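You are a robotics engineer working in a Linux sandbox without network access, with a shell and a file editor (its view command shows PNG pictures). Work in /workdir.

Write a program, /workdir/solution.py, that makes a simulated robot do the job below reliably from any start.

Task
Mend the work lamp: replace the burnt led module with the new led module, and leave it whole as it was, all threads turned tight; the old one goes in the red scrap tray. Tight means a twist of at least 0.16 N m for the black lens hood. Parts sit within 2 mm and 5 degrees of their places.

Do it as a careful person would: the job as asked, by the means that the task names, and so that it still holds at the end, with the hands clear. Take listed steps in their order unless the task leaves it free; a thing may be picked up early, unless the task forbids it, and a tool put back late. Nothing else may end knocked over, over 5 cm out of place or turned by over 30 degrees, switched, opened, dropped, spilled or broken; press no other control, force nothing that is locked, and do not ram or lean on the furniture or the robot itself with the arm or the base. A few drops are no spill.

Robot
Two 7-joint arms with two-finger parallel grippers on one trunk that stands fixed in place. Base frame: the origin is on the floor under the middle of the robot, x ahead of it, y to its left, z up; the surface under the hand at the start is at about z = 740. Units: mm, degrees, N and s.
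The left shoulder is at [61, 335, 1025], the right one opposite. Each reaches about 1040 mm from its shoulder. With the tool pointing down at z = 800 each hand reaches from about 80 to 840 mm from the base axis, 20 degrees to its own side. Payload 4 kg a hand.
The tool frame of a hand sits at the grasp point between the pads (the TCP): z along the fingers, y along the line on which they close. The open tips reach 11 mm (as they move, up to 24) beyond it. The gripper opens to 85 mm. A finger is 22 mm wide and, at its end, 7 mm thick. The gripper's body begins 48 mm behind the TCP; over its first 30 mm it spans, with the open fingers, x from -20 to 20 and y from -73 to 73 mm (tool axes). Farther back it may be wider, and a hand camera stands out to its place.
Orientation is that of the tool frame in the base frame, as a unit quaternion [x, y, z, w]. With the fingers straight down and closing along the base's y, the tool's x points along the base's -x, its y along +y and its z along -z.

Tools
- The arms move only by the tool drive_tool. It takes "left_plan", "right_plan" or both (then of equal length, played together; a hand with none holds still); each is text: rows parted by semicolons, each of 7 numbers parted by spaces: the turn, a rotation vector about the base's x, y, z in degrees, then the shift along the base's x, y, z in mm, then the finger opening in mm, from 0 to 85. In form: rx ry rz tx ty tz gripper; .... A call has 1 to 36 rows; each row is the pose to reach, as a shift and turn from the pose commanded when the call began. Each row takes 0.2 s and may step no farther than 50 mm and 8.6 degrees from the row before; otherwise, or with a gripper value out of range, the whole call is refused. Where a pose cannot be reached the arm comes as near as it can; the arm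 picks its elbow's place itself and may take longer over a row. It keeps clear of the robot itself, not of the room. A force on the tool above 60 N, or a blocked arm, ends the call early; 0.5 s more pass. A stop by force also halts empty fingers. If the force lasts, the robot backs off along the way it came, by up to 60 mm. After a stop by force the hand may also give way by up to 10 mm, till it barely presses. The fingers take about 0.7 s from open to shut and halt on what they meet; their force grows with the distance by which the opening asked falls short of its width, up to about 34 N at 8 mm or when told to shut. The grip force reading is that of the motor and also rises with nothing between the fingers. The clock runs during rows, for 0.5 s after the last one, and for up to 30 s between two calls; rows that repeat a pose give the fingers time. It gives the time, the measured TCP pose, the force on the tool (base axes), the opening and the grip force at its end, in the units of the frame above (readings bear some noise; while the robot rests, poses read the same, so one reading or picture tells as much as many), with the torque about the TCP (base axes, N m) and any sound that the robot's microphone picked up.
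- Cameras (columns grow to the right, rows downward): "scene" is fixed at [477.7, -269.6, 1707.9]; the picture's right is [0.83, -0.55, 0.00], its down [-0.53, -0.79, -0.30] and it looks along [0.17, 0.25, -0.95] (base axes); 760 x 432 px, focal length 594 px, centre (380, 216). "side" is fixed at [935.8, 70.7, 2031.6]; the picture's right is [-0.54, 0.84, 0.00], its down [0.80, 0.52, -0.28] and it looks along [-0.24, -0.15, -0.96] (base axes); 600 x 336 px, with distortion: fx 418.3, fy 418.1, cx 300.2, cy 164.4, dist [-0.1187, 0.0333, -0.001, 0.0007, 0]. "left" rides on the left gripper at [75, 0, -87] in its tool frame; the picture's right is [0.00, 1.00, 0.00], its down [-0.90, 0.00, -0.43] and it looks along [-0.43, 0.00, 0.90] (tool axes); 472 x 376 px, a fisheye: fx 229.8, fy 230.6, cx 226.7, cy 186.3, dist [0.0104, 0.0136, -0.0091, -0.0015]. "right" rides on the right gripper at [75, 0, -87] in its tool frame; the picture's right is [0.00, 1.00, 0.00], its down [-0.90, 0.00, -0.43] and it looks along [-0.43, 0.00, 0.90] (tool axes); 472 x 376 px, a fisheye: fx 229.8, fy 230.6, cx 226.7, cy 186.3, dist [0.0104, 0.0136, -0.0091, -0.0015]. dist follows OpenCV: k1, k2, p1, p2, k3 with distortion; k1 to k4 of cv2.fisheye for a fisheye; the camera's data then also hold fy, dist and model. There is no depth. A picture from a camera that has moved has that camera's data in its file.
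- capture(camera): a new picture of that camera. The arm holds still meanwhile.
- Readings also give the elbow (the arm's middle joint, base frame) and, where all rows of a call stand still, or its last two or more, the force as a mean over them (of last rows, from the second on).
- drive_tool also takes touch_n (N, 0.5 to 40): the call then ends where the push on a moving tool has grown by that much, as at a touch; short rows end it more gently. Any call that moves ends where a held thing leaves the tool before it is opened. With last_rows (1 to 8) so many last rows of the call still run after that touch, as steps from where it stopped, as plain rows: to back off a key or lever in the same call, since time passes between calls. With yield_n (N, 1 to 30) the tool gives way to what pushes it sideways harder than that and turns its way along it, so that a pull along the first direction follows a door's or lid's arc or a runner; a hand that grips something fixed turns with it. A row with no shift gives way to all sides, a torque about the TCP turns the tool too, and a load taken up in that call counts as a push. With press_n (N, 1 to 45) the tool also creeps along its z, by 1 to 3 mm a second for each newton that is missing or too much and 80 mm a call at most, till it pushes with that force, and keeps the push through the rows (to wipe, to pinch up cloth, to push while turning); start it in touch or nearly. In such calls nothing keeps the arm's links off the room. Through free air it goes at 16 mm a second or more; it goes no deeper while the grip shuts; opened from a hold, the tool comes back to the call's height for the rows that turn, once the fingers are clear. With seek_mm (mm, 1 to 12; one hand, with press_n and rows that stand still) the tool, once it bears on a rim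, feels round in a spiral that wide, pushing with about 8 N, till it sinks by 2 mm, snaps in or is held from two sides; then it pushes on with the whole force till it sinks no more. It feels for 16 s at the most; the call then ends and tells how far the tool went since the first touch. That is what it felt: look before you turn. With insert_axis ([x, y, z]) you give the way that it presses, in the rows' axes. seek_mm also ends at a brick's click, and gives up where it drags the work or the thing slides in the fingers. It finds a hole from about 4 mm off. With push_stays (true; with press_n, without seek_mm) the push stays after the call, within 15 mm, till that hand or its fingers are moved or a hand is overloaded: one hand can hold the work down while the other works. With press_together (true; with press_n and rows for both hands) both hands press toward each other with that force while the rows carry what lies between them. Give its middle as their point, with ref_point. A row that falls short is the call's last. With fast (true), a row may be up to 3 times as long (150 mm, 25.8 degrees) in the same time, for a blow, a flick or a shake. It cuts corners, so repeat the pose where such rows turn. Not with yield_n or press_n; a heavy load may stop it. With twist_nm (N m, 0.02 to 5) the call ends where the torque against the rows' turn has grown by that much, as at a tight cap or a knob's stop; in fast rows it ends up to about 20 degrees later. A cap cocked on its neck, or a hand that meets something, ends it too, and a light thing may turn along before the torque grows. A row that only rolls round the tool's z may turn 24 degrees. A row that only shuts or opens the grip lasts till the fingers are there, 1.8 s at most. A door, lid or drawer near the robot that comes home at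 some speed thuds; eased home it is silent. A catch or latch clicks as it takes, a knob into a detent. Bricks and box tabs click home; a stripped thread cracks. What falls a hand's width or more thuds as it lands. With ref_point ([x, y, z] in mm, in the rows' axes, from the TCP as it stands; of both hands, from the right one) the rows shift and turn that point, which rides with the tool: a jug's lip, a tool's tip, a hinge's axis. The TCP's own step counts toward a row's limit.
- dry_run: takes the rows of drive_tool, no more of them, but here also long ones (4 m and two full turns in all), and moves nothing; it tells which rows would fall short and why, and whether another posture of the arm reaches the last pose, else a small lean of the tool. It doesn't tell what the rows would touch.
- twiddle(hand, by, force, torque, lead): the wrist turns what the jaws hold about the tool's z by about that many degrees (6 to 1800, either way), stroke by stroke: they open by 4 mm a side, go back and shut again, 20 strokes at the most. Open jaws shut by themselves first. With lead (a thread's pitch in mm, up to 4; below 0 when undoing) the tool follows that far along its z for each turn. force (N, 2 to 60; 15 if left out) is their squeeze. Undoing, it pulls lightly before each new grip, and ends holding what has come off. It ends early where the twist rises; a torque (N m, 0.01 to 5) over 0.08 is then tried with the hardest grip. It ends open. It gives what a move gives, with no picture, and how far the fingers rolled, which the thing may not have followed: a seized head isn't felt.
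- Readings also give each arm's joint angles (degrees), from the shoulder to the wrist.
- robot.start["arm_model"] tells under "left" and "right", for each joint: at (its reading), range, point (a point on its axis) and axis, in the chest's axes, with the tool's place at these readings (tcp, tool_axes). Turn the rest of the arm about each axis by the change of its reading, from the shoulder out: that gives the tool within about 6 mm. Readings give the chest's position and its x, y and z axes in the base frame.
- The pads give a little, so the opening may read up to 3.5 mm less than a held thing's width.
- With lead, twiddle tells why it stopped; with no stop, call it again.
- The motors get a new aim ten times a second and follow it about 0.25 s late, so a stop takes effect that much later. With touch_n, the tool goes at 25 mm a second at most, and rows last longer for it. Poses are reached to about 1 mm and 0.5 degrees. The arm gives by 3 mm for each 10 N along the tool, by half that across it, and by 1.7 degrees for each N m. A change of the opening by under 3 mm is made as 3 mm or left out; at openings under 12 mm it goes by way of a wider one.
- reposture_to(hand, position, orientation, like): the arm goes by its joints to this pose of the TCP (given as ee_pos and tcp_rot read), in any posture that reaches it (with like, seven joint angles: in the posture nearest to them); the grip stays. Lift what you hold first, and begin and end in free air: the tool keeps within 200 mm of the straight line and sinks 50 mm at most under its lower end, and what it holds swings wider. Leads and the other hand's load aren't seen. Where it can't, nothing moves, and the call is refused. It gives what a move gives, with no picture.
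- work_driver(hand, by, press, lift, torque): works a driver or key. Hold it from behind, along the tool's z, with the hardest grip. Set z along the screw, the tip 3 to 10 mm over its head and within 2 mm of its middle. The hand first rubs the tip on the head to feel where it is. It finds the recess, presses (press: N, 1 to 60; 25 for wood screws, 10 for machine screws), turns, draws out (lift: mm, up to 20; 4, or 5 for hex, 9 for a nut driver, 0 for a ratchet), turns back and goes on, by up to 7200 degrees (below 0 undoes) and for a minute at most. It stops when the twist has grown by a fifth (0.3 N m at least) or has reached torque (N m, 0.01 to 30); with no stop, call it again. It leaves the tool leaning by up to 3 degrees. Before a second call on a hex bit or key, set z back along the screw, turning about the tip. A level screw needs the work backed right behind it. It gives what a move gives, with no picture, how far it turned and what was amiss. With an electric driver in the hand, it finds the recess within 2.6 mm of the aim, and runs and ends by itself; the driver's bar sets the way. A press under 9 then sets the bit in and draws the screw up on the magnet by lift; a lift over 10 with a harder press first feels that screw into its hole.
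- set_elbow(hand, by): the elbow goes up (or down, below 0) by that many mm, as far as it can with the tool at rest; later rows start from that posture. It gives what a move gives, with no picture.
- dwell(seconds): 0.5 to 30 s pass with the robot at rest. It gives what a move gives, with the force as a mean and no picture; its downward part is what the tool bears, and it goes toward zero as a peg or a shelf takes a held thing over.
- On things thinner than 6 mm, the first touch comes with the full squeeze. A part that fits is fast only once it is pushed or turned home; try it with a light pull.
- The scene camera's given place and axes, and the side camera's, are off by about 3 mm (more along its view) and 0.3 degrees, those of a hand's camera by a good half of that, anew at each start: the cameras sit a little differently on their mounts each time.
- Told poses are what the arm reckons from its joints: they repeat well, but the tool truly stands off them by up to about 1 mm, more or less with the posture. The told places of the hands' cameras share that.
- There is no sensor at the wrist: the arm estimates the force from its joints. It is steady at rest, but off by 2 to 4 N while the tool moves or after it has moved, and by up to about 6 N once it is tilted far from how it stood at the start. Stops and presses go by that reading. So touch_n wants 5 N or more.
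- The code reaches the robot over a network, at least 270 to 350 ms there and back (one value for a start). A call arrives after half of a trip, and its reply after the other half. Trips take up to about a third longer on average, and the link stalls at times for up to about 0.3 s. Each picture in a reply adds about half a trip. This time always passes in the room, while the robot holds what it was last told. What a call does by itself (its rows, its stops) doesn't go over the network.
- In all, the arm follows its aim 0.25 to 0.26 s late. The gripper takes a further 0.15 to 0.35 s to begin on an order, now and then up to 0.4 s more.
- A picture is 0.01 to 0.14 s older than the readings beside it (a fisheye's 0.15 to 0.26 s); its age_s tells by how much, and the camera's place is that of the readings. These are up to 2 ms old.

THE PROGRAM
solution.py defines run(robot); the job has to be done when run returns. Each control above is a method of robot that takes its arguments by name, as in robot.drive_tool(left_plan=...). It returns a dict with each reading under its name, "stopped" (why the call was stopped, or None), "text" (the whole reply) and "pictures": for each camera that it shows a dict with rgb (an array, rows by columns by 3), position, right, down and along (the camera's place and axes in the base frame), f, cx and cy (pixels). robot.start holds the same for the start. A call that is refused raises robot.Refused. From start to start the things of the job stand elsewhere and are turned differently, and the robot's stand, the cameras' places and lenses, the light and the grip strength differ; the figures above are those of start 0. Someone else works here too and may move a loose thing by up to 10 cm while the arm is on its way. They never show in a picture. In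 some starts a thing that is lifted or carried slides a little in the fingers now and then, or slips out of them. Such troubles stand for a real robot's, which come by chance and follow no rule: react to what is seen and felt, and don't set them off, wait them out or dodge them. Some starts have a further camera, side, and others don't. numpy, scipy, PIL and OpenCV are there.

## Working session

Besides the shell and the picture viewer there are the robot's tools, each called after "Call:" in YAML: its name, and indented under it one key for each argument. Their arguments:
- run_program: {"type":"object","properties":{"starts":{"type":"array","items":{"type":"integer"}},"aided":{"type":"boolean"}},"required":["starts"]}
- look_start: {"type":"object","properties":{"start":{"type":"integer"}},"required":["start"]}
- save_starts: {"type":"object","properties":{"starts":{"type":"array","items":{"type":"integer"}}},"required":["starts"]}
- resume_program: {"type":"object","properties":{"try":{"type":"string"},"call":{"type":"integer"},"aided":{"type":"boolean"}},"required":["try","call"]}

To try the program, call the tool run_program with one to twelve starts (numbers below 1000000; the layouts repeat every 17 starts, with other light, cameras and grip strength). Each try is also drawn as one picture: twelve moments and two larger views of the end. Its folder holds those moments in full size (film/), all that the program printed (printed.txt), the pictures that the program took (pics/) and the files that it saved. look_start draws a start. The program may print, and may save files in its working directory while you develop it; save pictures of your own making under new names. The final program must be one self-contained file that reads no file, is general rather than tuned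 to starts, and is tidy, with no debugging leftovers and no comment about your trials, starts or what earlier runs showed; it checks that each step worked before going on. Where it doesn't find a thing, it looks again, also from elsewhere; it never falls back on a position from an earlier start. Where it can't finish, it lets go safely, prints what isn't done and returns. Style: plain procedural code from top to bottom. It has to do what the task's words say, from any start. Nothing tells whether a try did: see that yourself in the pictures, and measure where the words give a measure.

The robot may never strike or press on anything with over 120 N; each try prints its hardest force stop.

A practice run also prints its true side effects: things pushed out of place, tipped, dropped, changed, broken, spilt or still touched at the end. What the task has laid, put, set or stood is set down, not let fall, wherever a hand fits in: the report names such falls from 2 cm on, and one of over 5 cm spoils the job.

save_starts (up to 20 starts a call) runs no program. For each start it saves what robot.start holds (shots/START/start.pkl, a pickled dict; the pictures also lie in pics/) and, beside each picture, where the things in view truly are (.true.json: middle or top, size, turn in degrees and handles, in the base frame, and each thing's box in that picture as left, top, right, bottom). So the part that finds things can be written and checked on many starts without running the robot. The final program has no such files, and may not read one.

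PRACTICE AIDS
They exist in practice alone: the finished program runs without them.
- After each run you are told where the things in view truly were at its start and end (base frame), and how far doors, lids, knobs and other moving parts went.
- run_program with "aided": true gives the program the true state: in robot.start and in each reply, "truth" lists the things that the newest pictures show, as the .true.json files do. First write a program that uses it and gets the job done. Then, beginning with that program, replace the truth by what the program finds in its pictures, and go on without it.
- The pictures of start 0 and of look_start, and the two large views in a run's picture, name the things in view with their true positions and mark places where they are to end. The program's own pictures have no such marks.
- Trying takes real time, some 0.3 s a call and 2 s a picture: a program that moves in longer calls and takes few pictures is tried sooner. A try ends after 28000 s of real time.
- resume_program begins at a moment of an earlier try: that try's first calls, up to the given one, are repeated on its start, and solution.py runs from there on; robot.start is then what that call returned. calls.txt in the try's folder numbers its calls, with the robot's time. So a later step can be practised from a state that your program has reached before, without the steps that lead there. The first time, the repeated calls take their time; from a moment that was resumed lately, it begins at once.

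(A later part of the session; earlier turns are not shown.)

View /tmp/a.png

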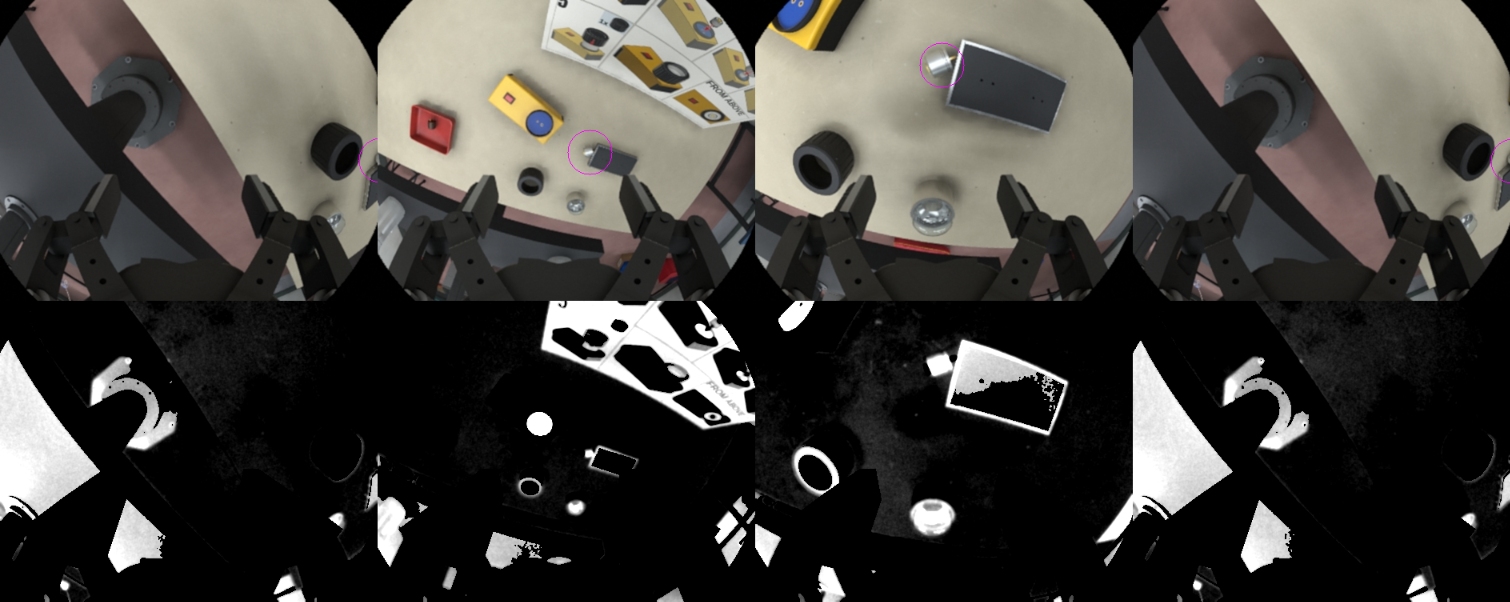

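```bash
cd /workdir; ls; wc -l src/*; cat src/a_head.py src/b_motion.py
```

```text
dev
joints.txt
log.txt
pics
runs
shots
solution.py
src
start0
   47 src/a_head.py
  264 src/b_motion.py
   74 src/c_see.py
  291 src/d_find.py
  120 src/e_plan.py
  167 src/f_look.py
  625 src/g_job.py
 1588 total
"""Mend the work lamp: open it, swap its LED module, scrap the old one and close it tight.

The right hand works from above; the left one holds the lamp, pulls the old module and turns
the new one upright.  Everything is found with the two hand cameras.  Units: mm, degrees, N.
"""
import itertools
from types import SimpleNamespace

import cv2
import numpy as np
from scipy import ndimage
from scipy.spatial.transform import Rotation

TABLE = 740.0
LID = TABLE + 42                            # top of the lamp's case and floor of its socket
COLLAR, TRAY_RIM = LID + 8, TABLE + 28      # rims of the socket and of the tray
SOCKET, SWITCH = 34.0, -38.0                # from the lamp's middle, along it
BODY, PIN = 17.0, 5.0                       # a module's length, and how far its pins are off its axis
SIZE = {'lamp': (134, 58, 42), 'tray': (120, 90, 28), 'hood': (58, 58, 37), 'reflector': (44, 44, 49),
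        'lens': (44, 44, 25), 'new module': (25, 20, 20), 'old module': (25, 20, 20)}
LENGTH = {'hood': 37, 'reflector': 30, 'lens': 25}
GRIP_HEIGHT = {'hood': 27, 'reflector': 36, 'lens': 28}     # of the TCP over an upright part's foot
FOOT = {'reflector': LID, 'lens': LID + 24}                 # where they stand in the lamp

SHOULDER = {'left': np.array([61.0, 335.0, 1025.0]), 'right': np.array([61.0, -335.0, 1025.0])}
OTHER = {'left': 'right', 'right': 'left'}
REST = {'left': (490, 410, 1010), 'right': (490, -410, 1010)}
POSTURE = {'left': (-8, 19, 4, 90, -2, 71, 102), 'right': (3, 20, 20, 90, -7, 71, -72)}      # joints at rest
LOOKOUTS = {'left': [(580, 130, 1010), REST['left']], 'right': [(580, -140, 1010), REST['right']]}
CAMERA = np.array([75.0, 0.0, -87.0])       # in the tool frame, like the next two
WRIST = np.array([0.0, 0.0, -310.0])
HULL = np.array([(x * i, y * j, z) for x, y, z in ((20, 73, -48), (49, 50, -78), (63, 55, -112), (70, 70, -310))
                 for i in (-1, 0, 1) for j in (-1, -0.5, 0, 0.5, 1)] + [(95, -25, -70), (95, 25, -70)], float)
FINGERTIP, PAD = 23.8, 16.5                 # from the TCP to the fingers' ends, and to where they pinch
FOLDED, REACH = 280.0, 722.0                # shoulder to wrist
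GIVE = 0.3                                  # of an arm along its tool, for each newton
TRAVEL = 875.0                              # height at which a hand clears everything on the table
TURNS = (0, -45, 45, -90, 90, -135, 135)    # of a looking hand, from the middle of its wrist's travel
DOWN = Rotation.from_quat([0, 1, 0, 0])
UP = np.array([0.0, 0.0, 1.0])

S = SimpleNamespace()                       # what the program knows at the moment


class Trouble(Exception):
    """A step could not be done."""


# ---------------------------------------------------------------- geometry

def unit(yaw):
    return np.array([np.cos(np.radians(yaw)), np.sin(np.radians(yaw)), 0.0])


def bearing(v):
    return np.degrees(np.arctan2(v[..., 1], v[..., 0]))


def wrap(angle, middle=0.0, period=360.0):
    return (angle - middle + period / 2) % period - period / 2 + middle


def at(p, z):
    return np.array([p[0], p[1], z], float)


def apart(p, q):
    return np.linalg.norm(np.asarray(p)[..., :2] - np.asarray(q)[..., :2], axis=-1)


def placed(pose, points):
    """Points of a thing that stands at pose (x, y, yaw), in the base frame; also for many poses."""
    points = np.asarray(points, float)
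    pose = np.asarray(pose, float)
    x, y, yaw = np.moveaxis(pose, -1, 0).reshape((3,) + pose.shape[:-1] + (1,) * (points.ndim - 1))
    u, v, z = np.moveaxis(points, -1, 0)
    c, s = np.cos(np.radians(yaw)), np.sin(np.radians(yaw))
    return np.stack([x + c * u - s * v, y + s * u + c * v, z + 0 * x], -1)


def grid(centre, half, step, z):
    x, y = np.meshgrid(*[c + np.arange(-half, half + step / 2, step) for c in centre[:2]], indexing='ij')
    return np.stack([x, y, np.full_like(x, z)], -1)


def socket(lamp, z=LID):
    return placed(lamp, (SOCKET, 0, z))


def attitude(yaw, tilt=0.0, side=0.0):
    """At yaw 0 the camera faces the robot; tilt leans the hand toward its camera, side across."""
    return Rotation.from_euler('ZYX', [yaw, -tilt, side], degrees=True) * DOWN


def midway(hand, p):
    """The yaw at which the wrist of a hand at p is in the middle of its travel."""
    return bearing(p - SHOULDER[hand]) + 180


def stretch(hand, p, angles):
    return np.linalg.norm(p + attitude(*angles).apply(WRIST) - SHOULDER[hand], axis=-1)


def leaning(hand, p, yaw):
    """Angles of a downward hand over p that leans toward its shoulder, or away from it, as far as reach demands."""
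    across = np.radians(yaw - midway(hand, p))
    for lean in np.arange(0, 27, 2) * (1 if apart(p, SHOULDER[hand]) > 450 else -1):
        angles = (yaw, -lean * np.cos(across), lean * np.sin(across))
        if stretch(hand, at(p, TABLE), angles) > FOLDED and stretch(hand, at(p, TRAVEL), angles) < REACH:
            break
    return angles


def within_reach(hand, p):
    """The nearest point to p at which an upright hand can turn freely."""
    longest = np.sqrt((REACH - 20) ** 2 - (p[2] - WRIST[2] - SHOULDER[hand][2]) ** 2)
    return p + max(0, apart(p, SHOULDER[hand]) - longest) * unit(midway(hand, p))


# ---------------------------------------------------------------- moving

def tcp(hand):
    return np.array(S.reply[hand + '_ee_pos'], float)


def tool(hand):
    return Rotation.from_quat(S.reply[hand + '_tcp_rot'])


def width(hand):
    return S.reply[hand + '_gripper_width']


def holds(hand):
    return width(hand) > S.opening[hand] + 2.5


def call(control, **arguments):
    S.reply = getattr(S.robot, control)(**arguments)
    S.snapped = S.snapped or 'snap' in S.reply['text']
    return S.reply


def take_bearings(hand):
    """Go on from the pose in which the hand really is."""
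    S.aim[hand] = tcp(hand), tool(hand)
    if tool(hand).apply(UP)[2] < -0.9:
        roll = S.reply[hand + '_joint angles'][6] * (1 if hand == 'right' else -1)
        yaw, tilt, side = (tool(hand) * DOWN.inv()).as_euler('ZYX', degrees=True)
        S.angles[hand] = np.array([wrap(yaw, midway(hand, tcp(hand)) + roll), -tilt, side])


def check_load(hand):
    name = S.load[hand]
    if name and not holds(hand):
        S.load[hand] = None
        S.astray[name] = at(tcp(hand), 0)
        raise Trouble('the %s slipped out of the %s hand' % (name, hand))


def drive(hand, p, angles=None, step=40.0, **options):
    """Move in a straight line; returns why the hand stopped short, or None."""
    p0, a0 = S.aim[hand][0], S.angles[hand]
    a1 = a0 if angles is None else np.append(angles, [0.0, 0.0])[:3]
    lag = (S.aim[hand][1] * attitude(*a0).inv()).as_rotvec(degrees=True)
    count = int(max(np.linalg.norm(p - p0) / step, (np.abs(a1 - a0).sum() + np.linalg.norm(lag)) / 7.5)) + 1
    for first in range(0, count, 20):
        origin, turned = S.aim[hand]
        rows = []
        for share in np.arange(first + 1, min(first + 20, count) + 1) / count:
            S.angles[hand] = a0 + (a1 - a0) * share
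            S.aim[hand] = (p0 + (p - p0) * share,
                           Rotation.from_rotvec(lag * (1 - share), degrees=True) * attitude(*S.angles[hand]))
            turn = (S.aim[hand][1] * turned.inv()).as_rotvec(degrees=True)
            rows.append(' '.join('%.3f' % v for v in (*turn, *(S.aim[hand][0] - origin), S.opening[hand])))
        stopped = call('drive_tool', **{hand + '_plan': ';'.join(rows)}, **options)['stopped']
        if stopped:
            take_bearings(hand)
        check_load(hand)
        if stopped:
            return stopped
    return None


def move(hand, p, angles=None, opening=None, within=1.5):
    """Move through free air and make sure that the hand got there."""
    p = np.array(p, float)
    angles = np.append(S.angles[hand] if angles is None else angles, [0.0, 0.0])[:3]
    if opening is not None:
        S.opening[hand] = opening
    for _ in range(5):
        stopped = drive(hand, p, angles, 18 if S.load[hand] else 40)
        if stopped and 'left the tool' not in stopped:
            raise Trouble('the %s hand was stopped on its way: %s' % (hand, stopped))
        miss = np.linalg.norm(tcp(hand) - p)
        skew = np.degrees((tool(hand) * attitude(*angles).inv()).magnitude())
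        if miss < within and skew < max(0.3, 0.5 * within):
            return
        take_bearings(hand)
    if miss > 3 + within or skew > 3:
        raise Trouble('the %s hand does not reach %s' % (hand, np.round(p)))


def stand(hand, rows=1, **options):
    """Rows that stand still, to grip or to press."""
    return call('drive_tool', **{hand + '_plan': ';'.join(['0 0 0 0 0 0 %.1f' % S.opening[hand]] * rows)}, **options)


def press(hand, force, rows=2, **options):
    text = stand(hand, rows, press_n=force, **options)['text']
    take_bearings(hand)
    check_load(hand)
    return text


def grip(hand, opening):
    S.opening[hand], S.load[hand] = opening, None
    stand(hand)


def grasp(hand, name, across=None):
    """Close on a thing of about that width; the thin reflector and the lens get a lighter grip."""
    opened, across = S.opening[hand], across or SIZE[name][1]
    grip(hand, across - 6 if name in ('reflector', 'lens') else 0)
    if not holds(hand) or abs(width(hand) - across) > 7:
        grip(hand, opened)
        raise Trouble('the %s hand did not get hold of the %s' % (hand, name))


def carry(hand, name, lean=(0, 0)):
    """From now on that hand answers for the thing, which is to be set down at that tilt and side lean."""
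    S.load[hand], S.lean[hand] = name, np.array(lean, float)
    S.place.pop(name, None)
    S.astray.pop(name, None)


def rise(hand, z=TRAVEL):
    if tcp(hand)[2] < z - 4:
        move(hand, at(S.aim[hand][0], z), within=4)


def tool_pose(hand, joints):
    """Where the tool is at these joint angles, by the arm's model."""
    model = S.robot.start['arm_model'][hand]
    p, turned = np.array(model['tcp']), Rotation.from_matrix(model['tool_axes']).inv()
    for point, axis, change in list(zip(model['point'], model['axis'], np.subtract(joints, model['at'])))[::-1]:
        turn = Rotation.from_rotvec(np.multiply(axis, change), degrees=True)
        p, turned = point + turn.apply(p - point), turn * turned
    return p + S.robot.start['chest position'], turned


def unwind(hand):
    """Turned over at the shoulder or the wrist, an arm would soon meet a joint's stop: go to rest by the joints."""
    if min(S.reply[hand + '_joint angles'][k] for k in (1, 5)) >= 0:
        return
    lowest = TRAVEL + 70
    drive(hand, at(tcp(hand), max(tcp(hand)[2], lowest)))
    joints = np.array(S.reply[hand + '_joint angles'])
    for like in np.linspace(joints, POSTURE[hand], int(np.abs(joints - POSTURE[hand]).max() / 35) + 2)[1:]:
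        p, turned = tool_pose(hand, like)
        call('reposture_to', hand=hand, position=list(at(p, max(p[2], lowest))),
             orientation=list(turned.as_quat()), like=list(like))
        take_bearings(hand)
        check_load(hand)


def travel(hand, p, angles, opening=None, within=1.5):
    """Up, across and down to p; the hand makes large turns upright."""
    unwind(hand)
    rise(hand)
    top = at(p, max(p[2], TRAVEL))
    if abs(angles[0] - S.angles[hand][0]) > 40:
        for q, (yaw, *lean) in ((S.aim[hand][0], S.angles[hand]), (top, angles)):
            if np.linalg.norm(lean) > 1.5:
                move(hand, within_reach(hand, q), (yaw,), opening, within=4)
    if p[2] < TRAVEL - 2:
        move(hand, top, angles, opening, within=4)
    move(hand, p, angles, opening, within)


def withdraw(hand):
    """Draw a level hand back from the other one and turn it upright."""
    yaw, tilt, side = S.angles[hand]
    if max(tilt, abs(side)) > 50:
        back = -S.aim[hand][1].apply(UP)
        move(hand, S.aim[hand][0] + 130 * back + 20 * UP, within=4)
        move(hand, within_reach(hand, S.aim[hand][0] + 40 * back + 20 * UP), (yaw,), within=4)


def rest(hand):
    withdraw(hand)
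    if hand == 'left' and S.holding:
        rest('right')
        grip('left', 85)
        S.holding = False
    if np.linalg.norm(tcp(hand) - REST[hand]) > 20:
        travel(hand, np.array(REST[hand]), (90,), None if S.load[hand] else 85, within=4)


def touch(hand, p, force=7.0):
    """Go slowly toward p; True if the hand met something on the way."""
    return drive(hand, np.array(p, float), step=4.0, touch_n=force) is not None


def reach_down(hand, p):
    """Lower the open hand round a thing."""
    if touch(hand, p, 8) and tcp(hand)[2] > p[2] + 2.5:
        raise Trouble('the %s hand met something on its way down' % hand)
    if np.linalg.norm(tcp(hand) - p) > 1:
        move(hand, p, within=1)
```

```bash
cd /workdir; cat src/c_see.py src/d_find.py
```

```text
# ---------------------------------------------------------------- pictures

def look(hand):
    """A new picture of that hand's camera, with colours reckoned against the table's."""
    return develop(hand, S.robot.capture(camera=hand)['pictures'][hand])


def develop(hand, picture):
    view = SimpleNamespace(hand=hand, picture=picture, tool=tool(hand))
    view.axes = np.array([picture['right'], picture['down'], picture['along']], float)
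    view.position = np.array(picture['position'], float) + view.tool.apply(S.mount_error[hand])
    rgb = cv2.GaussianBlur(np.asarray(picture['rgb'], np.float32), (0, 0), 0.7) + 6
    hue = np.stack([np.log(rgb[..., 0] / rgb[..., 1]), np.log(rgb[..., 1] / rgb[..., 2])], -1)
    bright = rgb.mean(-1) > 80
    if hand not in S.table_colour:
        ahead = to_pixels(view, grid(tcp(hand) + [60, 0, 0], 130, 10, TABLE)).round().astype(int)
        column, row = ahead[(ahead >= 0).all(-1) & (ahead < rgb.shape[1::-1]).all(-1)].T
        S.table_colour[hand] = np.median(rgb[row, column][bright[row, column]], 0)
    table = S.table_colour[hand]
    for tolerance in (0.05, 0.025):
        alike = bright & (np.abs(hue - np.log(table[:2] / table[1:])).max(-1) < tolerance)
        if alike.sum() > 3000:
            table = np.median(rgb[alike], 0)
    r, g, b = np.moveaxis(rgb / table, -1, 0)
    view.seen = unhidden(view)
    view.rgb = np.dstack([r, g, b])
    view.light = (r + g + b) / 3
    view.warmth = np.log(g / b)
    view.brass = np.log(r / b)
    view.yellow = np.clip((g - b) / 0.6, 0, 1)
    view.red = np.clip((r - 1.5 * g) / 0.25, 0, 1)
    view.black = np.clip(-view.warmth / 0.1, 0, 1) * np.clip((0.95 - view.light) / 0.2, 0, 1)
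    view.silver = np.clip((b - (r + g) / 2) / 0.1, 0, 1) * (view.light > 0.4) * view.seen
    tint = cv2.GaussianBlur(np.float32(b - (r + g) / 2), (0, 0), 2).clip(0)
    tint = cv2.morphologyEx(tint, cv2.MORPH_TOPHAT, np.ones((81, 81))) * (view.light > 0.7)
    tint = cv2.morphologyEx(tint, cv2.MORPH_OPEN, np.ones((9, 9)))
    view.part = {'hood': view.black * (view.light < 0.62) * view.seen,
                 'reflector': np.clip((-view.warmth - 0.06) / 0.03, 0, 1) * (view.light > 0.56) * view.seen,
                 'lens': np.clip((tint - 0.012) / 0.02, 0, 1) * view.seen}
    brown = (view.light < 0.62) & (r > 1.04 * g) & (r < 1.33 * g) & (view.warmth < 0.2)
    view.burnt = np.float32(ndimage.binary_opening(brown, np.ones((6, 6)))) * view.seen
    view.blue = np.clip((-view.warmth - 0.25) / 0.2, 0, 1)
    view.table = np.float32((np.abs(np.log(r / g)) < 0.06) & (np.abs(view.warmth) < 0.045) & (view.light > 0.45))
    return view


def unhidden(view):
    """The part of the picture that lies within the lens's circle and clear of the hand's own fingers."""
    picture, gap = view.picture, width(view.hand) / 2
    row, column = np.indices(picture['rgb'].shape[:2])
    seen = np.float32(np.hypot(column - picture['cx'], row - picture['cy']) < 1.12 * picture['f'])
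    tip = min(FINGERTIP, 40 - 0.66 * gap) + 1
    for side in (-1, 1):
        finger = [(x, side * y, z) for x in (-13, 13)
                  for y, z in ((gap - 1.5, tip), (gap + 10, tip), (gap - 1.5, -48), (gap + 25, -20), (80, -48))]
        pixels = to_pixels(view, tcp(view.hand) + view.tool.apply(finger))
        cv2.fillConvexPoly(seen, cv2.convexHull(np.int32(pixels.round())), 0)
    return seen


def to_pixels(view, points):
    picture = view.picture
    x, y, z = np.moveaxis((points - view.position) @ view.axes.T, -1, 0)
    radius = np.hypot(x, y) + 1e-9
    angle = np.minimum(np.arctan2(radius, z), 1.4)
    scale = angle * np.polyval([*picture['dist'][3::-1], 1], angle ** 2) / radius
    return np.stack([picture['cx'] + picture['f'] * x * scale, picture['cy'] + picture['fy'] * y * scale], -1)


def sample(view, field, points):
    """What a field of the picture reads at points of the base frame."""
    pixels = to_pixels(view, np.asarray(points, float))
    return ndimage.map_coordinates(field, [pixels[..., 1], pixels[..., 0]], order=1)


def patches(view, field, z, smallest, largest, heights=None):
    """The points of each patch, of an area in that range, that a field shows at height z, clear of those heights."""
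    ground = grid(view.position, min(500, 2.2 * (view.position[2] - z)), 2, z)
    shown = sample(view, field, ground) > 0.45
    for height in () if heights is None else range(1, 100, 12):
        ray = ground + (view.position - ground) * (TABLE + height - z) / (view.position[2] - z)
        shown &= read_map(heights, ray) < height
    count, labels, stats, _ = cv2.connectedComponentsWithStats(np.uint8(shown))
    return [ground[labels == k] for k in range(1, count) if smallest < 4 * stats[k, cv2.CC_STAT_AREA] < largest]


def circle(radius, z=0.0, count=36):
    return np.array([radius * unit(a) + z * UP for a in np.arange(count) * 360 / count])


def box_rim(length, breadth, shift=0.0, spacing=3.0):
    """An outline as its points and their outward normals."""
    along = [u for u in np.arange(0, 0.43 * length, spacing) for u in {u, -u}]
    across = [v for v in np.arange(0, 0.37 * breadth, spacing) for v in {v, -v}]
    rim = [(u + shift, k * breadth / 2, 0, 0, k, 0) for u in along for k in (-1, 1)]
    rim += [(k * length / 2 + shift, v, 0, k, 0, 0) for v in across for k in (-1, 1)]
    return np.hsplit(np.array(rim, float), 2)


def silhouette(view, pose, rim, low, high):
    """Set an upright thing's rim to the heights at which the camera sees its outline."""
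    points, normals = rim
    facing = ((view.position - placed(pose, points)) * placed((0, 0, pose[2]), normals)).sum(-1) > 0
    return points + np.where(facing, low, high)[:, None] * UP, normals


def contrast(view, field, poses, outline, widths=(0.6, 1.2, 2.4)):
    """By how much a field is stronger inside an outline than outside, for each pose."""
    points, normals = outline
    offsets = np.array(widths)[:, None, None] * normals
    step = sample(view, field, placed(poses, points - offsets)) - sample(view, field, placed(poses, points + offsets))
    return step.mean((-1, -2))


def climb(score, pose, step):
    """The pose of the best score nearby, and that score."""
    pose, step = np.array(pose, float), np.array(step, float)
    moves = np.array(list(itertools.product(*[(0, -1, 1) if s else (0,) for s in step])))
    for _ in range(60):
        scores = score(pose + moves * step)
        best = int(np.argmax(scores))
        pose += moves[best] * step
        step *= 0.5 if best == 0 else 1.0
        if step.max() < 0.03:
            break
    return pose, float(scores[best])


def surrounded(view, p, radius):
    """How much of a ring round p, as far as it is seen, is bare table."""
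    ring = circle(radius, TABLE + 5) + at(p, 0)
    return sample(view, view.table * view.seen, ring).sum() / max(12, sample(view, view.seen, ring).sum())


def best_of(found):
    found = [f for f in found if f is not None]
    return max(found, key=lambda f: f[1])[0] if found else None


# ---------------------------------------------------------------- finding things

def fit_lamp(view, pose):
    """Fit the yellow case and the frame of its switch, leaving out what the hood may hide."""
    for step in (3.0, 0.5):
        rim = box_rim(134, 58)
        points, normals = silhouette(view, pose, rim, np.where(rim[1][:, 0], LID - 5, TABLE + 2), LID - 0.8)
        seen = placed(pose, points)
        rays = (view.position - seen) / (view.position[2] - seen[:, 2:])
        passing = np.array([seen + rays * (z - seen[:, 2:]) for z in (LID, LID + 18, LID + 37)])
        clear = np.linalg.norm((passing - socket(pose))[..., :2], axis=-1).min(0) > 33
        case = points[clear], normals[clear]
        switch = silhouette(view, pose, box_rim(20, 14, SWITCH, 1.5), LID, LID + 2)
        widths = step * np.array([0.6, 1.2, 2.0]) + 0.3
        pose, score = climb(lambda poses: 0.7 * contrast(view, view.yellow, poses, case, widths)
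                            - 0.3 * contrast(view, view.yellow, poses, switch, np.minimum(widths, 2)),
                            pose, (step, step, step))
    sides = contrast(view, view.yellow, pose, case, (3.0,))
    frame = -contrast(view, view.yellow, pose, switch, (2.5,))
    paper = sample(view, view.silver, placed(pose, case[0] + 7 * case[1])).mean()
    return (pose, score) if sides > 0.35 and frame > 0.3 and paper < 0.35 else None


def find_lamp(view):
    found = []
    for patch in patches(view, view.yellow, LID, 1800, 20000):
        around = grid(patch.mean(0), 60, 2, LID)
        blanks = np.uint8(sample(view, view.yellow, around) < 0.35)
        count, labels, stats, _ = cv2.connectedComponentsWithStats(blanks)
        for k in range(1, count):
            if 30 < stats[k, cv2.CC_STAT_AREA] < 130:
                switch = around[labels == k].mean(0)
                poses = np.array([(*(switch - SWITCH * unit(yaw))[:2], yaw) for yaw in range(-180, 180, 4)])
                rim = box_rim(134, 58)
                scores = contrast(view, view.yellow, poses, (rim[0] + LID * UP, rim[1]), (3, 6))
                found.append(fit_lamp(view, poses[np.argmax(scores)]))
    return best_of(found)


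def fit_rim(view, field, p, radius, z):
    """Middle of a round rim near p, inside which the field is stronger, and how clear it is."""
    poses = grid(p, 8, 1, 0).reshape(-1, 3)
    start = poses[np.argmax(contrast(view, field, poses, (circle(radius, z), circle(1.0)), (1.2, 2.4)))]
    return max((climb(lambda poses: contrast(view, field, poses, (circle(radius * scale, z), circle(1.0)), (0.6, 1.2)),
                      start, (0.5, 0.5, 0)) for scale in np.arange(0.95, 1.06, 0.0167)), key=lambda fit: fit[1])


def fit_socket(view, lamp):
    """Set the lamp's pose exactly by the rim of its hood, of its reflector or of its bare collar."""
    dark, bluish = -view.rgb[..., 0], view.rgb[..., 2]
    middle, clearness = max((fit_rim(view, field, socket(lamp), radius, LID + height) for field, radius, height
                             in ((dark, 29.2, 33), (bluish, 22.35, 30), (dark, 24.4, 8))), key=lambda rim: rim[1])
    return lamp + middle - socket(lamp, 0) if clearness > 0.25 else None


def uppermost(view, lamp):
    """Which part lies uppermost in the socket."""
    def ring(field, radius, z):
        return sample(view, field, socket(lamp, z) + circle(radius)).mean()

    if ring(np.float32(view.rgb[..., 0] < 0.65) * view.black, 25, LID + 37) > 0.6:
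        return 'hood'
    if ring(view.blue, 17, LID) < 0.3:
        return 'reflector'
    if min(ring(view.blue, radius, LID) for radius in (14.5, 18)) < 0.9:
        return 'loose module'
    if ring(view.blue, 9, LID) > 0.8:
        return 'nothing'
    return 'new module' if ring(view.light, 7, LID + BODY) > 0.7 else 'old module'


def lie_of(patch):
    """Middle of a patch and the direction of its length."""
    x, y, _ = (patch - patch.mean(0)).T
    return at(patch.mean(0), np.degrees(np.angle(((x + 1j * y) ** 2).sum())) / 2)


def find_loose_module(view, lamp):
    """Pose of a module that lies loose in the socket or on the case, or None."""
    u, v = np.meshgrid(np.arange(-65, 66), np.arange(-27, 28))
    spots, out = placed(lamp, np.dstack([u, v, np.full(u.shape, LID)])), np.hypot(u - SOCKET, v)
    case = (out > 28.5) & ((np.abs(u - SWITCH) > 12.5) | (np.abs(v) > 9.5))
    hidden = (out < 21) & (sample(view, view.blue, spots) < 0.5) | case & (sample(view, view.yellow, spots) < 0.3)
    hidden = ndimage.binary_opening(hidden & (sample(view, view.seen, spots) > 0.9), np.ones((5, 5)))
    if hidden.sum() < 80:
        return None
    return lie_of(spots[hidden] + (view.position - spots[hidden]) * 10 / (view.position[2] - LID))


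def holds_scrap(view, tray):
    """Whether something of a module's size lies in the tray."""
    floor = placed(tray, [(u, v, TABLE + 12) for u in range(-50, 51, 2) for v in range(-36, 37, 2)])
    return 4 * (sample(view, view.rgb[..., 0] / view.rgb[..., 1], floor) < 1.33).sum() > 150


def find_tray(view):
    found = []
    for patch in patches(view, view.red, TRAY_RIM, 2000, 22000):
        (x, y), (a, b), yaw = cv2.minAreaRect(np.float32(patch[:, :2]))
        for pose in ((x, y, yaw), (x, y, yaw + 90)):
            outline = silhouette(view, pose, box_rim(120, 90), TABLE + 8, TRAY_RIM)
            pose, score = climb(lambda poses: contrast(view, view.red, poses, outline, (2, 4, 8)), pose, (4, 4, 4))
            if score > 0.4 and surrounded(view, pose, 95) > 0.4:
                found.append((pose, score))
    return best_of(found)


def spot_part(view, name):
    """Where the hood, the reflector or the lens shows, whichever way up, on what was free table."""
    field = cv2.morphologyEx(np.float32(view.part[name]), cv2.MORPH_CLOSE, np.ones((7, 7)))
    z, area = TABLE + {'hood': 30, 'reflector': 33, 'lens': 12}[name], SIZE[name][0] ** 2
    found = [patch for patch in patches(view, field, z, 0.3 * area, 1.6 * area, relief(name, 0))
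             if np.ptp(patch, axis=0).max() < 1.7 * SIZE[name][0]]
    return best_of([(at(patch.mean(0), 0), -apart(patch.mean(0), view.position)) for patch in found])


def fit_part(view, name, p):
    """Exact pose of the hood, the reflector or the lens and which way up it is, seen from straight above."""
    field = view.black if name == 'hood' else view.silver

    def fit(rim, z, yaws=(0,)):
        def score(poses):
            return contrast(view, field, poses, (rim[0] + z * UP, rim[1]))

        poses = np.vstack([grid(p, 8, 2, yaw).reshape(-1, 3) for yaw in yaws])
        return climb(score, poses[np.argmax(score(poses))], (1, 1, 4 * (len(yaws) > 1)))

    def ring(values, radius):
        return np.median(sample(view, values, at(pose, top) + circle(radius)))

    top = TABLE + (12 if name == 'lens' else LENGTH[name])
    pose, clearness = fit((circle(27.8 if name == 'hood' else 22), circle(1.0)), top)
    if name == 'lens':
        return pose, clearness, 'upside down' if ring(view.silver, 14) > 0.55 else 'upright'
    if name == 'hood':
        lying = fit(box_rim(40, 59), TABLE + 35, range(0, 180, 15))
        overturned = ring(view.light, 23) < 0.37
    else:
        lying = fit(box_rim(30, 30), TABLE + 40, streaks(view, at(p, TABLE + 42), 12)[:1])
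        overturned = ring(view.light, 18) > 0.85 * max(ring(view.light, 14), ring(view.light, 20))
    if lying[1] > clearness:
        return *lying, 'on its side'
    return pose, clearness, 'upside down' if overturned else 'upright'


def streaks(view, p, radius):
    """Direction of the streaks of light along a lying shiny cylinder, and how clear they are (0 to 1)."""
    around = grid(p, radius + 1, 0.5, p[2])
    gx, gy = np.gradient(sample(view, view.light, around))
    inner = apart(around, p) < radius
    grain = ((gx + 1j * gy)[inner] ** 2).sum() / (gx ** 2 + gy ** 2)[inner].sum()
    return np.degrees(np.angle(grain)) / 2 + 90, abs(grain)


def spot_module(view, name):
    """Where the picture shows a module that lies on the table, apart from the other known things."""
    others = [other for other in S.place if other not in (name, 'lamp', 'tray')]
    found = []
    for patch in patches(view, view.silver if name == 'new module' else view.burnt, TABLE + 16, 50, 650):
        pose = lie_of(patch)
        alone = surrounded(view, pose, 27)
        if (alone > 0.4 and np.ptp(patch, axis=0).max() < 36
                and all(apart(pose, S.place[other]) > SIZE[other][1] / 2 + 8 for other in others)):
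            found.append((pose, alone * min(len(patch), 40) - 0.03 * apart(pose, view.position)))
    return best_of(found)


def fit_module(view, p):
    """Middle of the lying module's body and the yaw toward its LED, seen from straight above."""
    z = TABLE + 19
    for _ in range(3):
        around = grid(p, 15, 0.5, z)
        weight = sample(view, view.silver, around) ** 2
        if weight.sum() < 250:
            return None
        p = (around * weight[..., None]).sum((0, 1)) / weight.sum()
    yaw, clearness = streaks(view, p, 6.2)
    pose = at(p, yaw)
    ends = [(k * BODY / 2, v, z, k, 0, 0) for k in (-1, 1) for v in (-5, -4, -3, -2, 2, 3, 4, 5)]
    poses = np.array([pose + u * unit(pose[2]) for u in np.arange(-3, 3, 0.1)])
    scores = contrast(view, view.silver + view.light, poses, np.hsplit(np.array(ends), 2))
    pose = poses[np.argmax(scores)]
    across = np.arange(-8, 8.1, 0.5)
    beyond = placed(pose, [[[(k * u, v, z - 5) for u in (12, 13, 14)] for v in across] for k in (-1, 1)])
    lines = np.array([sample(view, field, beyond).mean(-1) for field in (view.brass, view.light / 2)])
    behind, ahead = np.linalg.norm(lines[..., 4:-4] - (lines[..., 8:] + lines[..., :-8]) / 2, axis=0).max(-1)
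    if clearness < 0.5 or scores.max() < 0.4 or abs(behind - ahead) < 0.05:
        return None
    return pose + (180 * UP if ahead > behind else 0)


def find_holes(view, lamp):
    """Middle and direction of the socket's two brass rings, or None if they don't show."""
    rings = [circle(1.0, count=12) * radius + (u, 0, LID) for radius in (1.9, 3.4, 0.3) for u in (-PIN, PIN)]
    rings = np.array(rings).reshape(3, -1, 3)

    def score(poses):
        return sample(view, view.rgb[..., 0], placed(poses, rings)).mean(-1) @ (1, -0.7, -0.3)

    poses = grid(socket(lamp), 4, 0.5, lamp[2]).reshape(-1, 3)
    pose, clearness = climb(score, poses[np.argmax(score(poses))], (0.3, 0.3, 0))
    return pose if clearness > 0.05 else None


def fit_pins(shots, play):
    """Offset (up to play) and turn of the pins under the right hand, from views at several of its yaws."""
    strokes = [(u, 0, -depth) for u in (-PIN, PIN) for depth in (-1.5, 1.2, 3.0, 4.8, 7.5)]
    weights = np.kron(np.eye(2), [-1, 1, 1, 1, -1]).T / 3
    fields = [view.brass - 0.4 * np.log(view.light) for view, _, _ in shots]

    def score(guesses):
        total = 0
        for field, (view, pose, z) in zip(fields, shots):
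            right = view.axes[0]
            points = placed(pose, placed(guesses[..., :3], strokes))
            points += guesses[..., None, 3:4] * right + (z - guesses[..., None, 4:]) * UP
            ridge = sum(k * sample(view, field, points + v * right) for k, v in ((1, 0), (-0.5, -1.7), (-0.5, 1.7)))
            total = total + (ridge @ weights).min(-1) + (ridge @ weights).mean(-1)
        return total / 2 / len(shots)

    offsets = np.arange(-play, play + 0.1, 1)
    guesses = np.array(list(itertools.product(offsets, (0,), range(0, 180, 10), offsets, np.arange(24, 45, 2))))
    fits = [climb(score, guess, (0.4, 0.4, 4, 0.4, 0.8)) for guess in guesses[np.argsort(-score(guesses))[:3]]]
    guess, clearness = max(fits, key=lambda fit: fit[1])
    return guess[:3] if clearness > 0.1 else None
```

```bash
cd /workdir; cat src/e_plan.py src/f_look.py
```

```text
# ---------------------------------------------------------------- room on the table

AREA = grid((600, 0), 560, 4, TABLE)


def chart(view):
    """Note where the picture shows bare table."""
    near = apart(AREA, view.position) < 1.8 * (view.position[2] - TABLE)
    S.bare |= ndimage.binary_opening(near & (sample(view, view.table, AREA) > 0.6), np.ones((3, 3)))


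def covered(name, margin):
    x, y, yaw = S.place[name]
    along, across = (np.abs((AREA - (x, y, 0)) @ unit(yaw + turn)) for turn in (0, 90))
    return (along < SIZE[name][0] / 2 + margin) & (across < SIZE[name][1] / 2 + margin)


def relief(without=None, margin=2, low=30):
    """Heights over the table, grown by some cells; the unknown counts as low at its edge and tall farther in."""
    unknown = ~S.bare
    behind = np.cumsum(S.bare, 0) > 0
    heights = unknown * low + behind * 6 * np.maximum(ndimage.distance_transform_edt(unknown) - 3, 0)
    for name in S.place:
        if name != without:
            heights = np.maximum(heights, covered(name, 2) * SIZE[name][2])
    if without != 'lamp' and 'lamp' in S.place:
        heights[apart(AREA, socket(S.place['lamp'])) < 32] = 66 if 'reflector' in S.place else 91
    return ndimage.maximum_filter(heights, 2 * margin + 1)


def read_map(values, points):
    cells = np.round((np.asarray(points) - AREA[0, 0])[..., :2] / 4).astype(int).clip(0, len(AREA) - 1)
    return values[cells[..., 0], cells[..., 1]]


def room(heights, points):
    """How far points are from everything that stands on the table, and from its edge."""
    return read_map(4 * ndimage.distance_transform_edt(heights == 0) + 8, points)


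def fits(hand, p, angles, heights, opening=85.0, reserve=0.0):
    """Whether the hand can come down to p (one or many) without touching anything."""
    tips = [(x, k * y, FINGERTIP) for x in (-11, 11) for y in (opening / 2, opening / 2 + 12) for k in (-1, 1)]
    points = p[..., None, :] + attitude(*angles).apply(np.vstack([HULL, tips]))
    below = read_map(heights, points)
    free = ((below == 0) | (points[..., 2] > TABLE + below)).all(-1)
    for q in (p, p * (1, 1, 0) + TRAVEL * UP):
        free &= (stretch(hand, q, angles) > FOLDED) & (stretch(hand, q, angles) < REACH - reserve)
    return free & (abs(angles[0] - midway(hand, p)) < 160)


def switch_end(lamp):
    """TCP and angles of the left hand that holds the lamp."""
    return placed(lamp, (-48, 0, TABLE + 24)), (wrap(lamp[..., 2].mean() + 180, 90), -60)


def hood_end(lamp):
    """TCP and angles of the right hand that holds the lamp down."""
    return placed(lamp, (47, 0, TABLE + 27)), (wrap(lamp[..., 2].mean() + 180, 90), 32)


def workable(lamps, heights, reserve=0.0):
    """Whether both hands can do their parts at lamps of one yaw."""
    return ((abs(wrap(lamps[..., 2], -90) + 90) < 30 - reserve / 2) & (lamps[..., 1] > -230)
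            & (room(heights, placed(lamps, [(u, 0, 0) for u in range(-75, 76, 25)])).min(-1) > 45 + reserve)
            & fits('left', *switch_end(lamps), heights, reserve=15 + reserve)
            & fits('right', *hood_end(lamps), heights, reserve=15 + reserve)
            & fits('right', socket(lamps, LID + 27), (180,), heights, reserve=15 + reserve))


def leverage(lamp):
    """How far from its shoulder the left wrist is when it pulls the module; nearer, it pulls harder."""
    return apart(placed(lamp, (SOCKET - 280, 0, 0)), SHOULDER['left'])


def work_pose():
    """The nearest pose of the lamp that is well workable; None if it is best left where it is."""
    lamp, heights = S.place['lamp'], relief('lamp')
    choices = [lamp] if workable(lamp, heights) else []
    if choices and leverage(lamp) < S.leverage + 20:
        return None
    for yaw in np.unique(np.clip(wrap(lamp[2], -90) + np.arange(-30, 31, 10), -110, -70)):
        lamps = grid(lamp, 420, 12, yaw).reshape(-1, 3)
        choices += list(lamps[workable(lamps, heights, 12)])
    if not choices:
        raise Trouble('there is no room to work on the lamp')
    best = min(choices, key=lambda pose: 80 * (pose is not lamp) + apart(pose, lamp) + abs(wrap(pose[2] - lamp[2]))
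               + 5 * max(0, leverage(pose) - S.leverage))
    return None if best is lamp else best


def free_spot(name, hand, attitudes):
    """The best place to set a thing down, and which attitude suits it: roomy, in reach, out of the hands' way."""
    spots, heights, lamp = AREA[::3, ::3].reshape(-1, 3), relief(), S.place['lamp']
    space = room(heights, spots)
    cost = apart(spots, tcp(hand) if 'module' in name else placed(lamp, (110, -80, 0))) + 1e4 * (spots[:, 0] < 330)
    cost += 8 * np.maximum(0, 85 - space) + 2 * np.maximum(0, 120 - space) + 1e4 * (space < SIZE[name][0] / 2 + 25)
    for first, last, berth in ((-75, 100, 125), (-300, -75, 175 * (name in LENGTH))):
        lane = placed(lamp, [(u, 0, 0) for u in range(first, last + 1, 25)])
        cost += 8 * np.maximum(0, berth - apart(spots[:, None], lane).min(-1))
    for taker in SHOULDER if 'module' in name else ['right']:
        cost += 1e4 * (stretch(taker, spots + (TRAVEL - TABLE) * UP, (0,)) > REACH - 25)
    costs = np.array([cost + 15 * k + 1e4 * ~fits(hand, spots + 20 * UP - attitude(*angles).apply(PAD * UP), angles,
                                                  heights, width(hand) + 17) for k, angles in enumerate(attitudes)])
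    if costs.min() >= 1e4:
        raise Trouble('there is no room for the ' + name)
    choice, best = np.unravel_index(np.argmin(costs), costs.shape)
    return spots[best], attitudes[choice]


def meeting_place():
    """Where the hands pass the module on: near the lamp, over open table."""
    spots, heights = grid((550, 20), 120, 12, TRAVEL).reshape(-1, 3), relief()
    cost = apart(spots, socket(S.place['lamp'])) + 8 * np.maximum(0, 130 - room(heights, spots))
    for back in (0, 60, 120):
        cost += 1e4 * ~fits('left', spots + (0, back, -5), (270, 90), heights, reserve=20)
    cost += 1e4 * ~fits('right', spots, (180,), heights, reserve=20)
    return spots[np.argmin(cost)] + 55 * UP * (cost.min() >= 1e4)


# ---------------------------------------------------------------- looking

def sight(view, name):
    """The pose at which the picture shows a thing, or None."""
    if name in LENGTH:
        return spot_part(view, name)
    if 'module' in name:
        return spot_module(view, name)
    return find_lamp(view) if name == 'lamp' else find_tray(view)


def nearer_hand(p):
    return 'right' if apart(p, SHOULDER['right']) < max(700, apart(p, SHOULDER['left'])) else 'left'


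def vantage(hand, p, z=TRAVEL, turns=TURNS):
    """TCP and angles that bring the camera straight above p, at height z if there is room for that; or None."""
    heights = relief()
    for height, turn in itertools.product((z, z + 20, TRAVEL, TRAVEL + 60), turns):
        yaw = midway(hand, p) + turn
        angles = leaning(hand, p + CAMERA[0] * unit(yaw), yaw)
        spot = at(p - attitude(*angles).apply(CAMERA), height)
        if fits(hand, spot - 8 * UP, angles, heights, S.opening[hand], reserve=-8):
            return spot, angles
    return None


def hover(hand, p, z=TRAVEL, turns=TURNS):
    """A picture from straight above p."""
    if not (S.holding and hand == 'right'):
        rest(OTHER[hand])
    pose = vantage(hand, p, z, turns)
    if pose is None:
        raise Trouble('the %s hand cannot look at %s' % (hand, np.round(p[:2])))
    travel(hand, *pose)
    view = look(hand)
    chart(view)
    return view


def search(name):
    """Look for a thing all over the table; yields each pose at which it seems to be."""
    for hand in ('left', 'right') if name == 'tray' else ('right', 'left'):
        for p, yaw in itertools.product(LOOKOUTS[hand], (90, 200)):
            rest(OTHER[hand])
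            travel(hand, np.array(p), (yaw,), within=4)
            pose = sight(look(hand), name)
            if pose is not None and vantage(nearer_hand(pose), pose):
                yield pose
    raise Trouble('the %s is nowhere to be seen' % name)


def examine(hand, name, **where):
    """Find a thing's exact pose from close above it; returns the picture that showed it."""
    close = height = TABLE + (75 if 'module' in name else 130 if name == 'tray' else 110)
    leads = search(name)
    for _ in range(14):
        view = hover(hand, S.place[name], height, **where)
        pose = sight(view, name)
        if pose is None and height == close:
            height = TRAVEL + 50
            continue
        S.place[name] = next(leads) if pose is None else pose
        if height == close and apart(view.position, pose) < 15:
            return view
        height = close
    raise Trouble('the %s does not show clearly' % name)


def examine_part(hand, name):
    """Find the hood, the reflector or the lens exactly; returns which way up it is."""
    for turns in (TURNS, TURNS[::-1]):
        pose, clearness, way = fit_part(examine(hand, name, turns=turns), name, S.place[name])
        if clearness > 0.2:
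            S.place[name] = pose
            return way
    raise Trouble('the %s does not show clearly' % name)


def examine_lying(hand, **where):
    """Find the new module exactly; returns the picture, or None if it doesn't lie flat."""
    for _ in range(2):
        view = examine(hand, 'new module', **where)
        pose = fit_module(view, S.place['new module'])
        if pose is not None:
            S.place['new module'] = pose
            return view
    return None


def examine_socket(hand, **where):
    """Find the socket from straight above it, by its rim or else by the case; returns the picture."""
    for _ in range(3):
        view = hover(hand, socket(S.place['lamp']), TABLE + 115, **where)
        lamp = fit_socket(view, S.place['lamp'])
        if lamp is None:
            examine(hand, 'lamp')
            continue
        S.place['lamp'] = lamp
        if apart(socket(lamp), view.position) < 8:
            break
    return view


def expect_in_socket(part):
    view = examine_socket('right')
    seen = uppermost(view, S.place['lamp'])
    if seen != part:
        raise Trouble('the socket shows: %s; expected: %s' % (seen, part))
    return view


def calibrate(hand, name):
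    """Two looks from opposite sides tell by how much a camera is off on its mount."""
    for _ in range(3):
        if hand in S.calibrated:
            return
        looks = []
        for turns in ((-90, -45, -135, -160), (90, 135, 45, 160)):
            view = examine_socket(hand, turns=turns) if name == 'lamp' else examine_lying(hand, turns=turns)
            if view is None or name == 'lamp' and fit_socket(view, S.place[name]) is None:
                raise Trouble('the %s does not show clearly' % name)
            looks.append((view.tool.as_matrix(), S.place[name]))
        (first, p), (second, q) = looks
        if apart(p, q) < 11:
            S.mount_error[hand][:2] += np.linalg.solve((first - second)[:2, :2], (q - p)[:2])
            S.calibrated.add(hand)


def confirm(hand, name):
    """A last look before the hand goes down, in case the thing was moved meanwhile."""
    pose = sight(look(hand), name)
    if pose is not None and apart(pose, S.place[name]) < SIZE[name][1] / 6 + 5:
        return
    partly_hidden = room(relief(name), S.place[name]) < SIZE[name][1] / 2 + 30
    if not partly_hidden or name in ('lamp', 'tray'):
        S.place[name] = S.place[name] if pose is None else pose
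        raise Trouble('the %s is no longer where it was' % name)


def note_lens(p):
    """Put the lens on the map if it lies loose near p."""
    lens = sight(hover(nearer_hand(p), p, TRAVEL + 80), 'lens')
    if lens is not None:
        S.place['lens'] = lens


def survey():
    """Map the table and find the lamp, the tray and the new module."""
    views = []
    for hand in ('right', 'left'):
        rest(hand)
        views.append(look(hand))
    for hand in ('left', 'right'):
        rest(OTHER[hand])
        travel(hand, LOOKOUTS[hand][0], (90,), within=4)
        views.append(look(hand))
    for view in views:
        chart(view)
    for name in ('lamp', 'tray', 'new module'):
        poses = [sight(view, name) for view in views]
        found = [(pose, -apart(pose, view.position)) for view, pose in zip(views, poses) if pose is not None]
        S.place[name] = best_of(found) if found else next(search(name))
        S.bare |= covered(name, 20)
```

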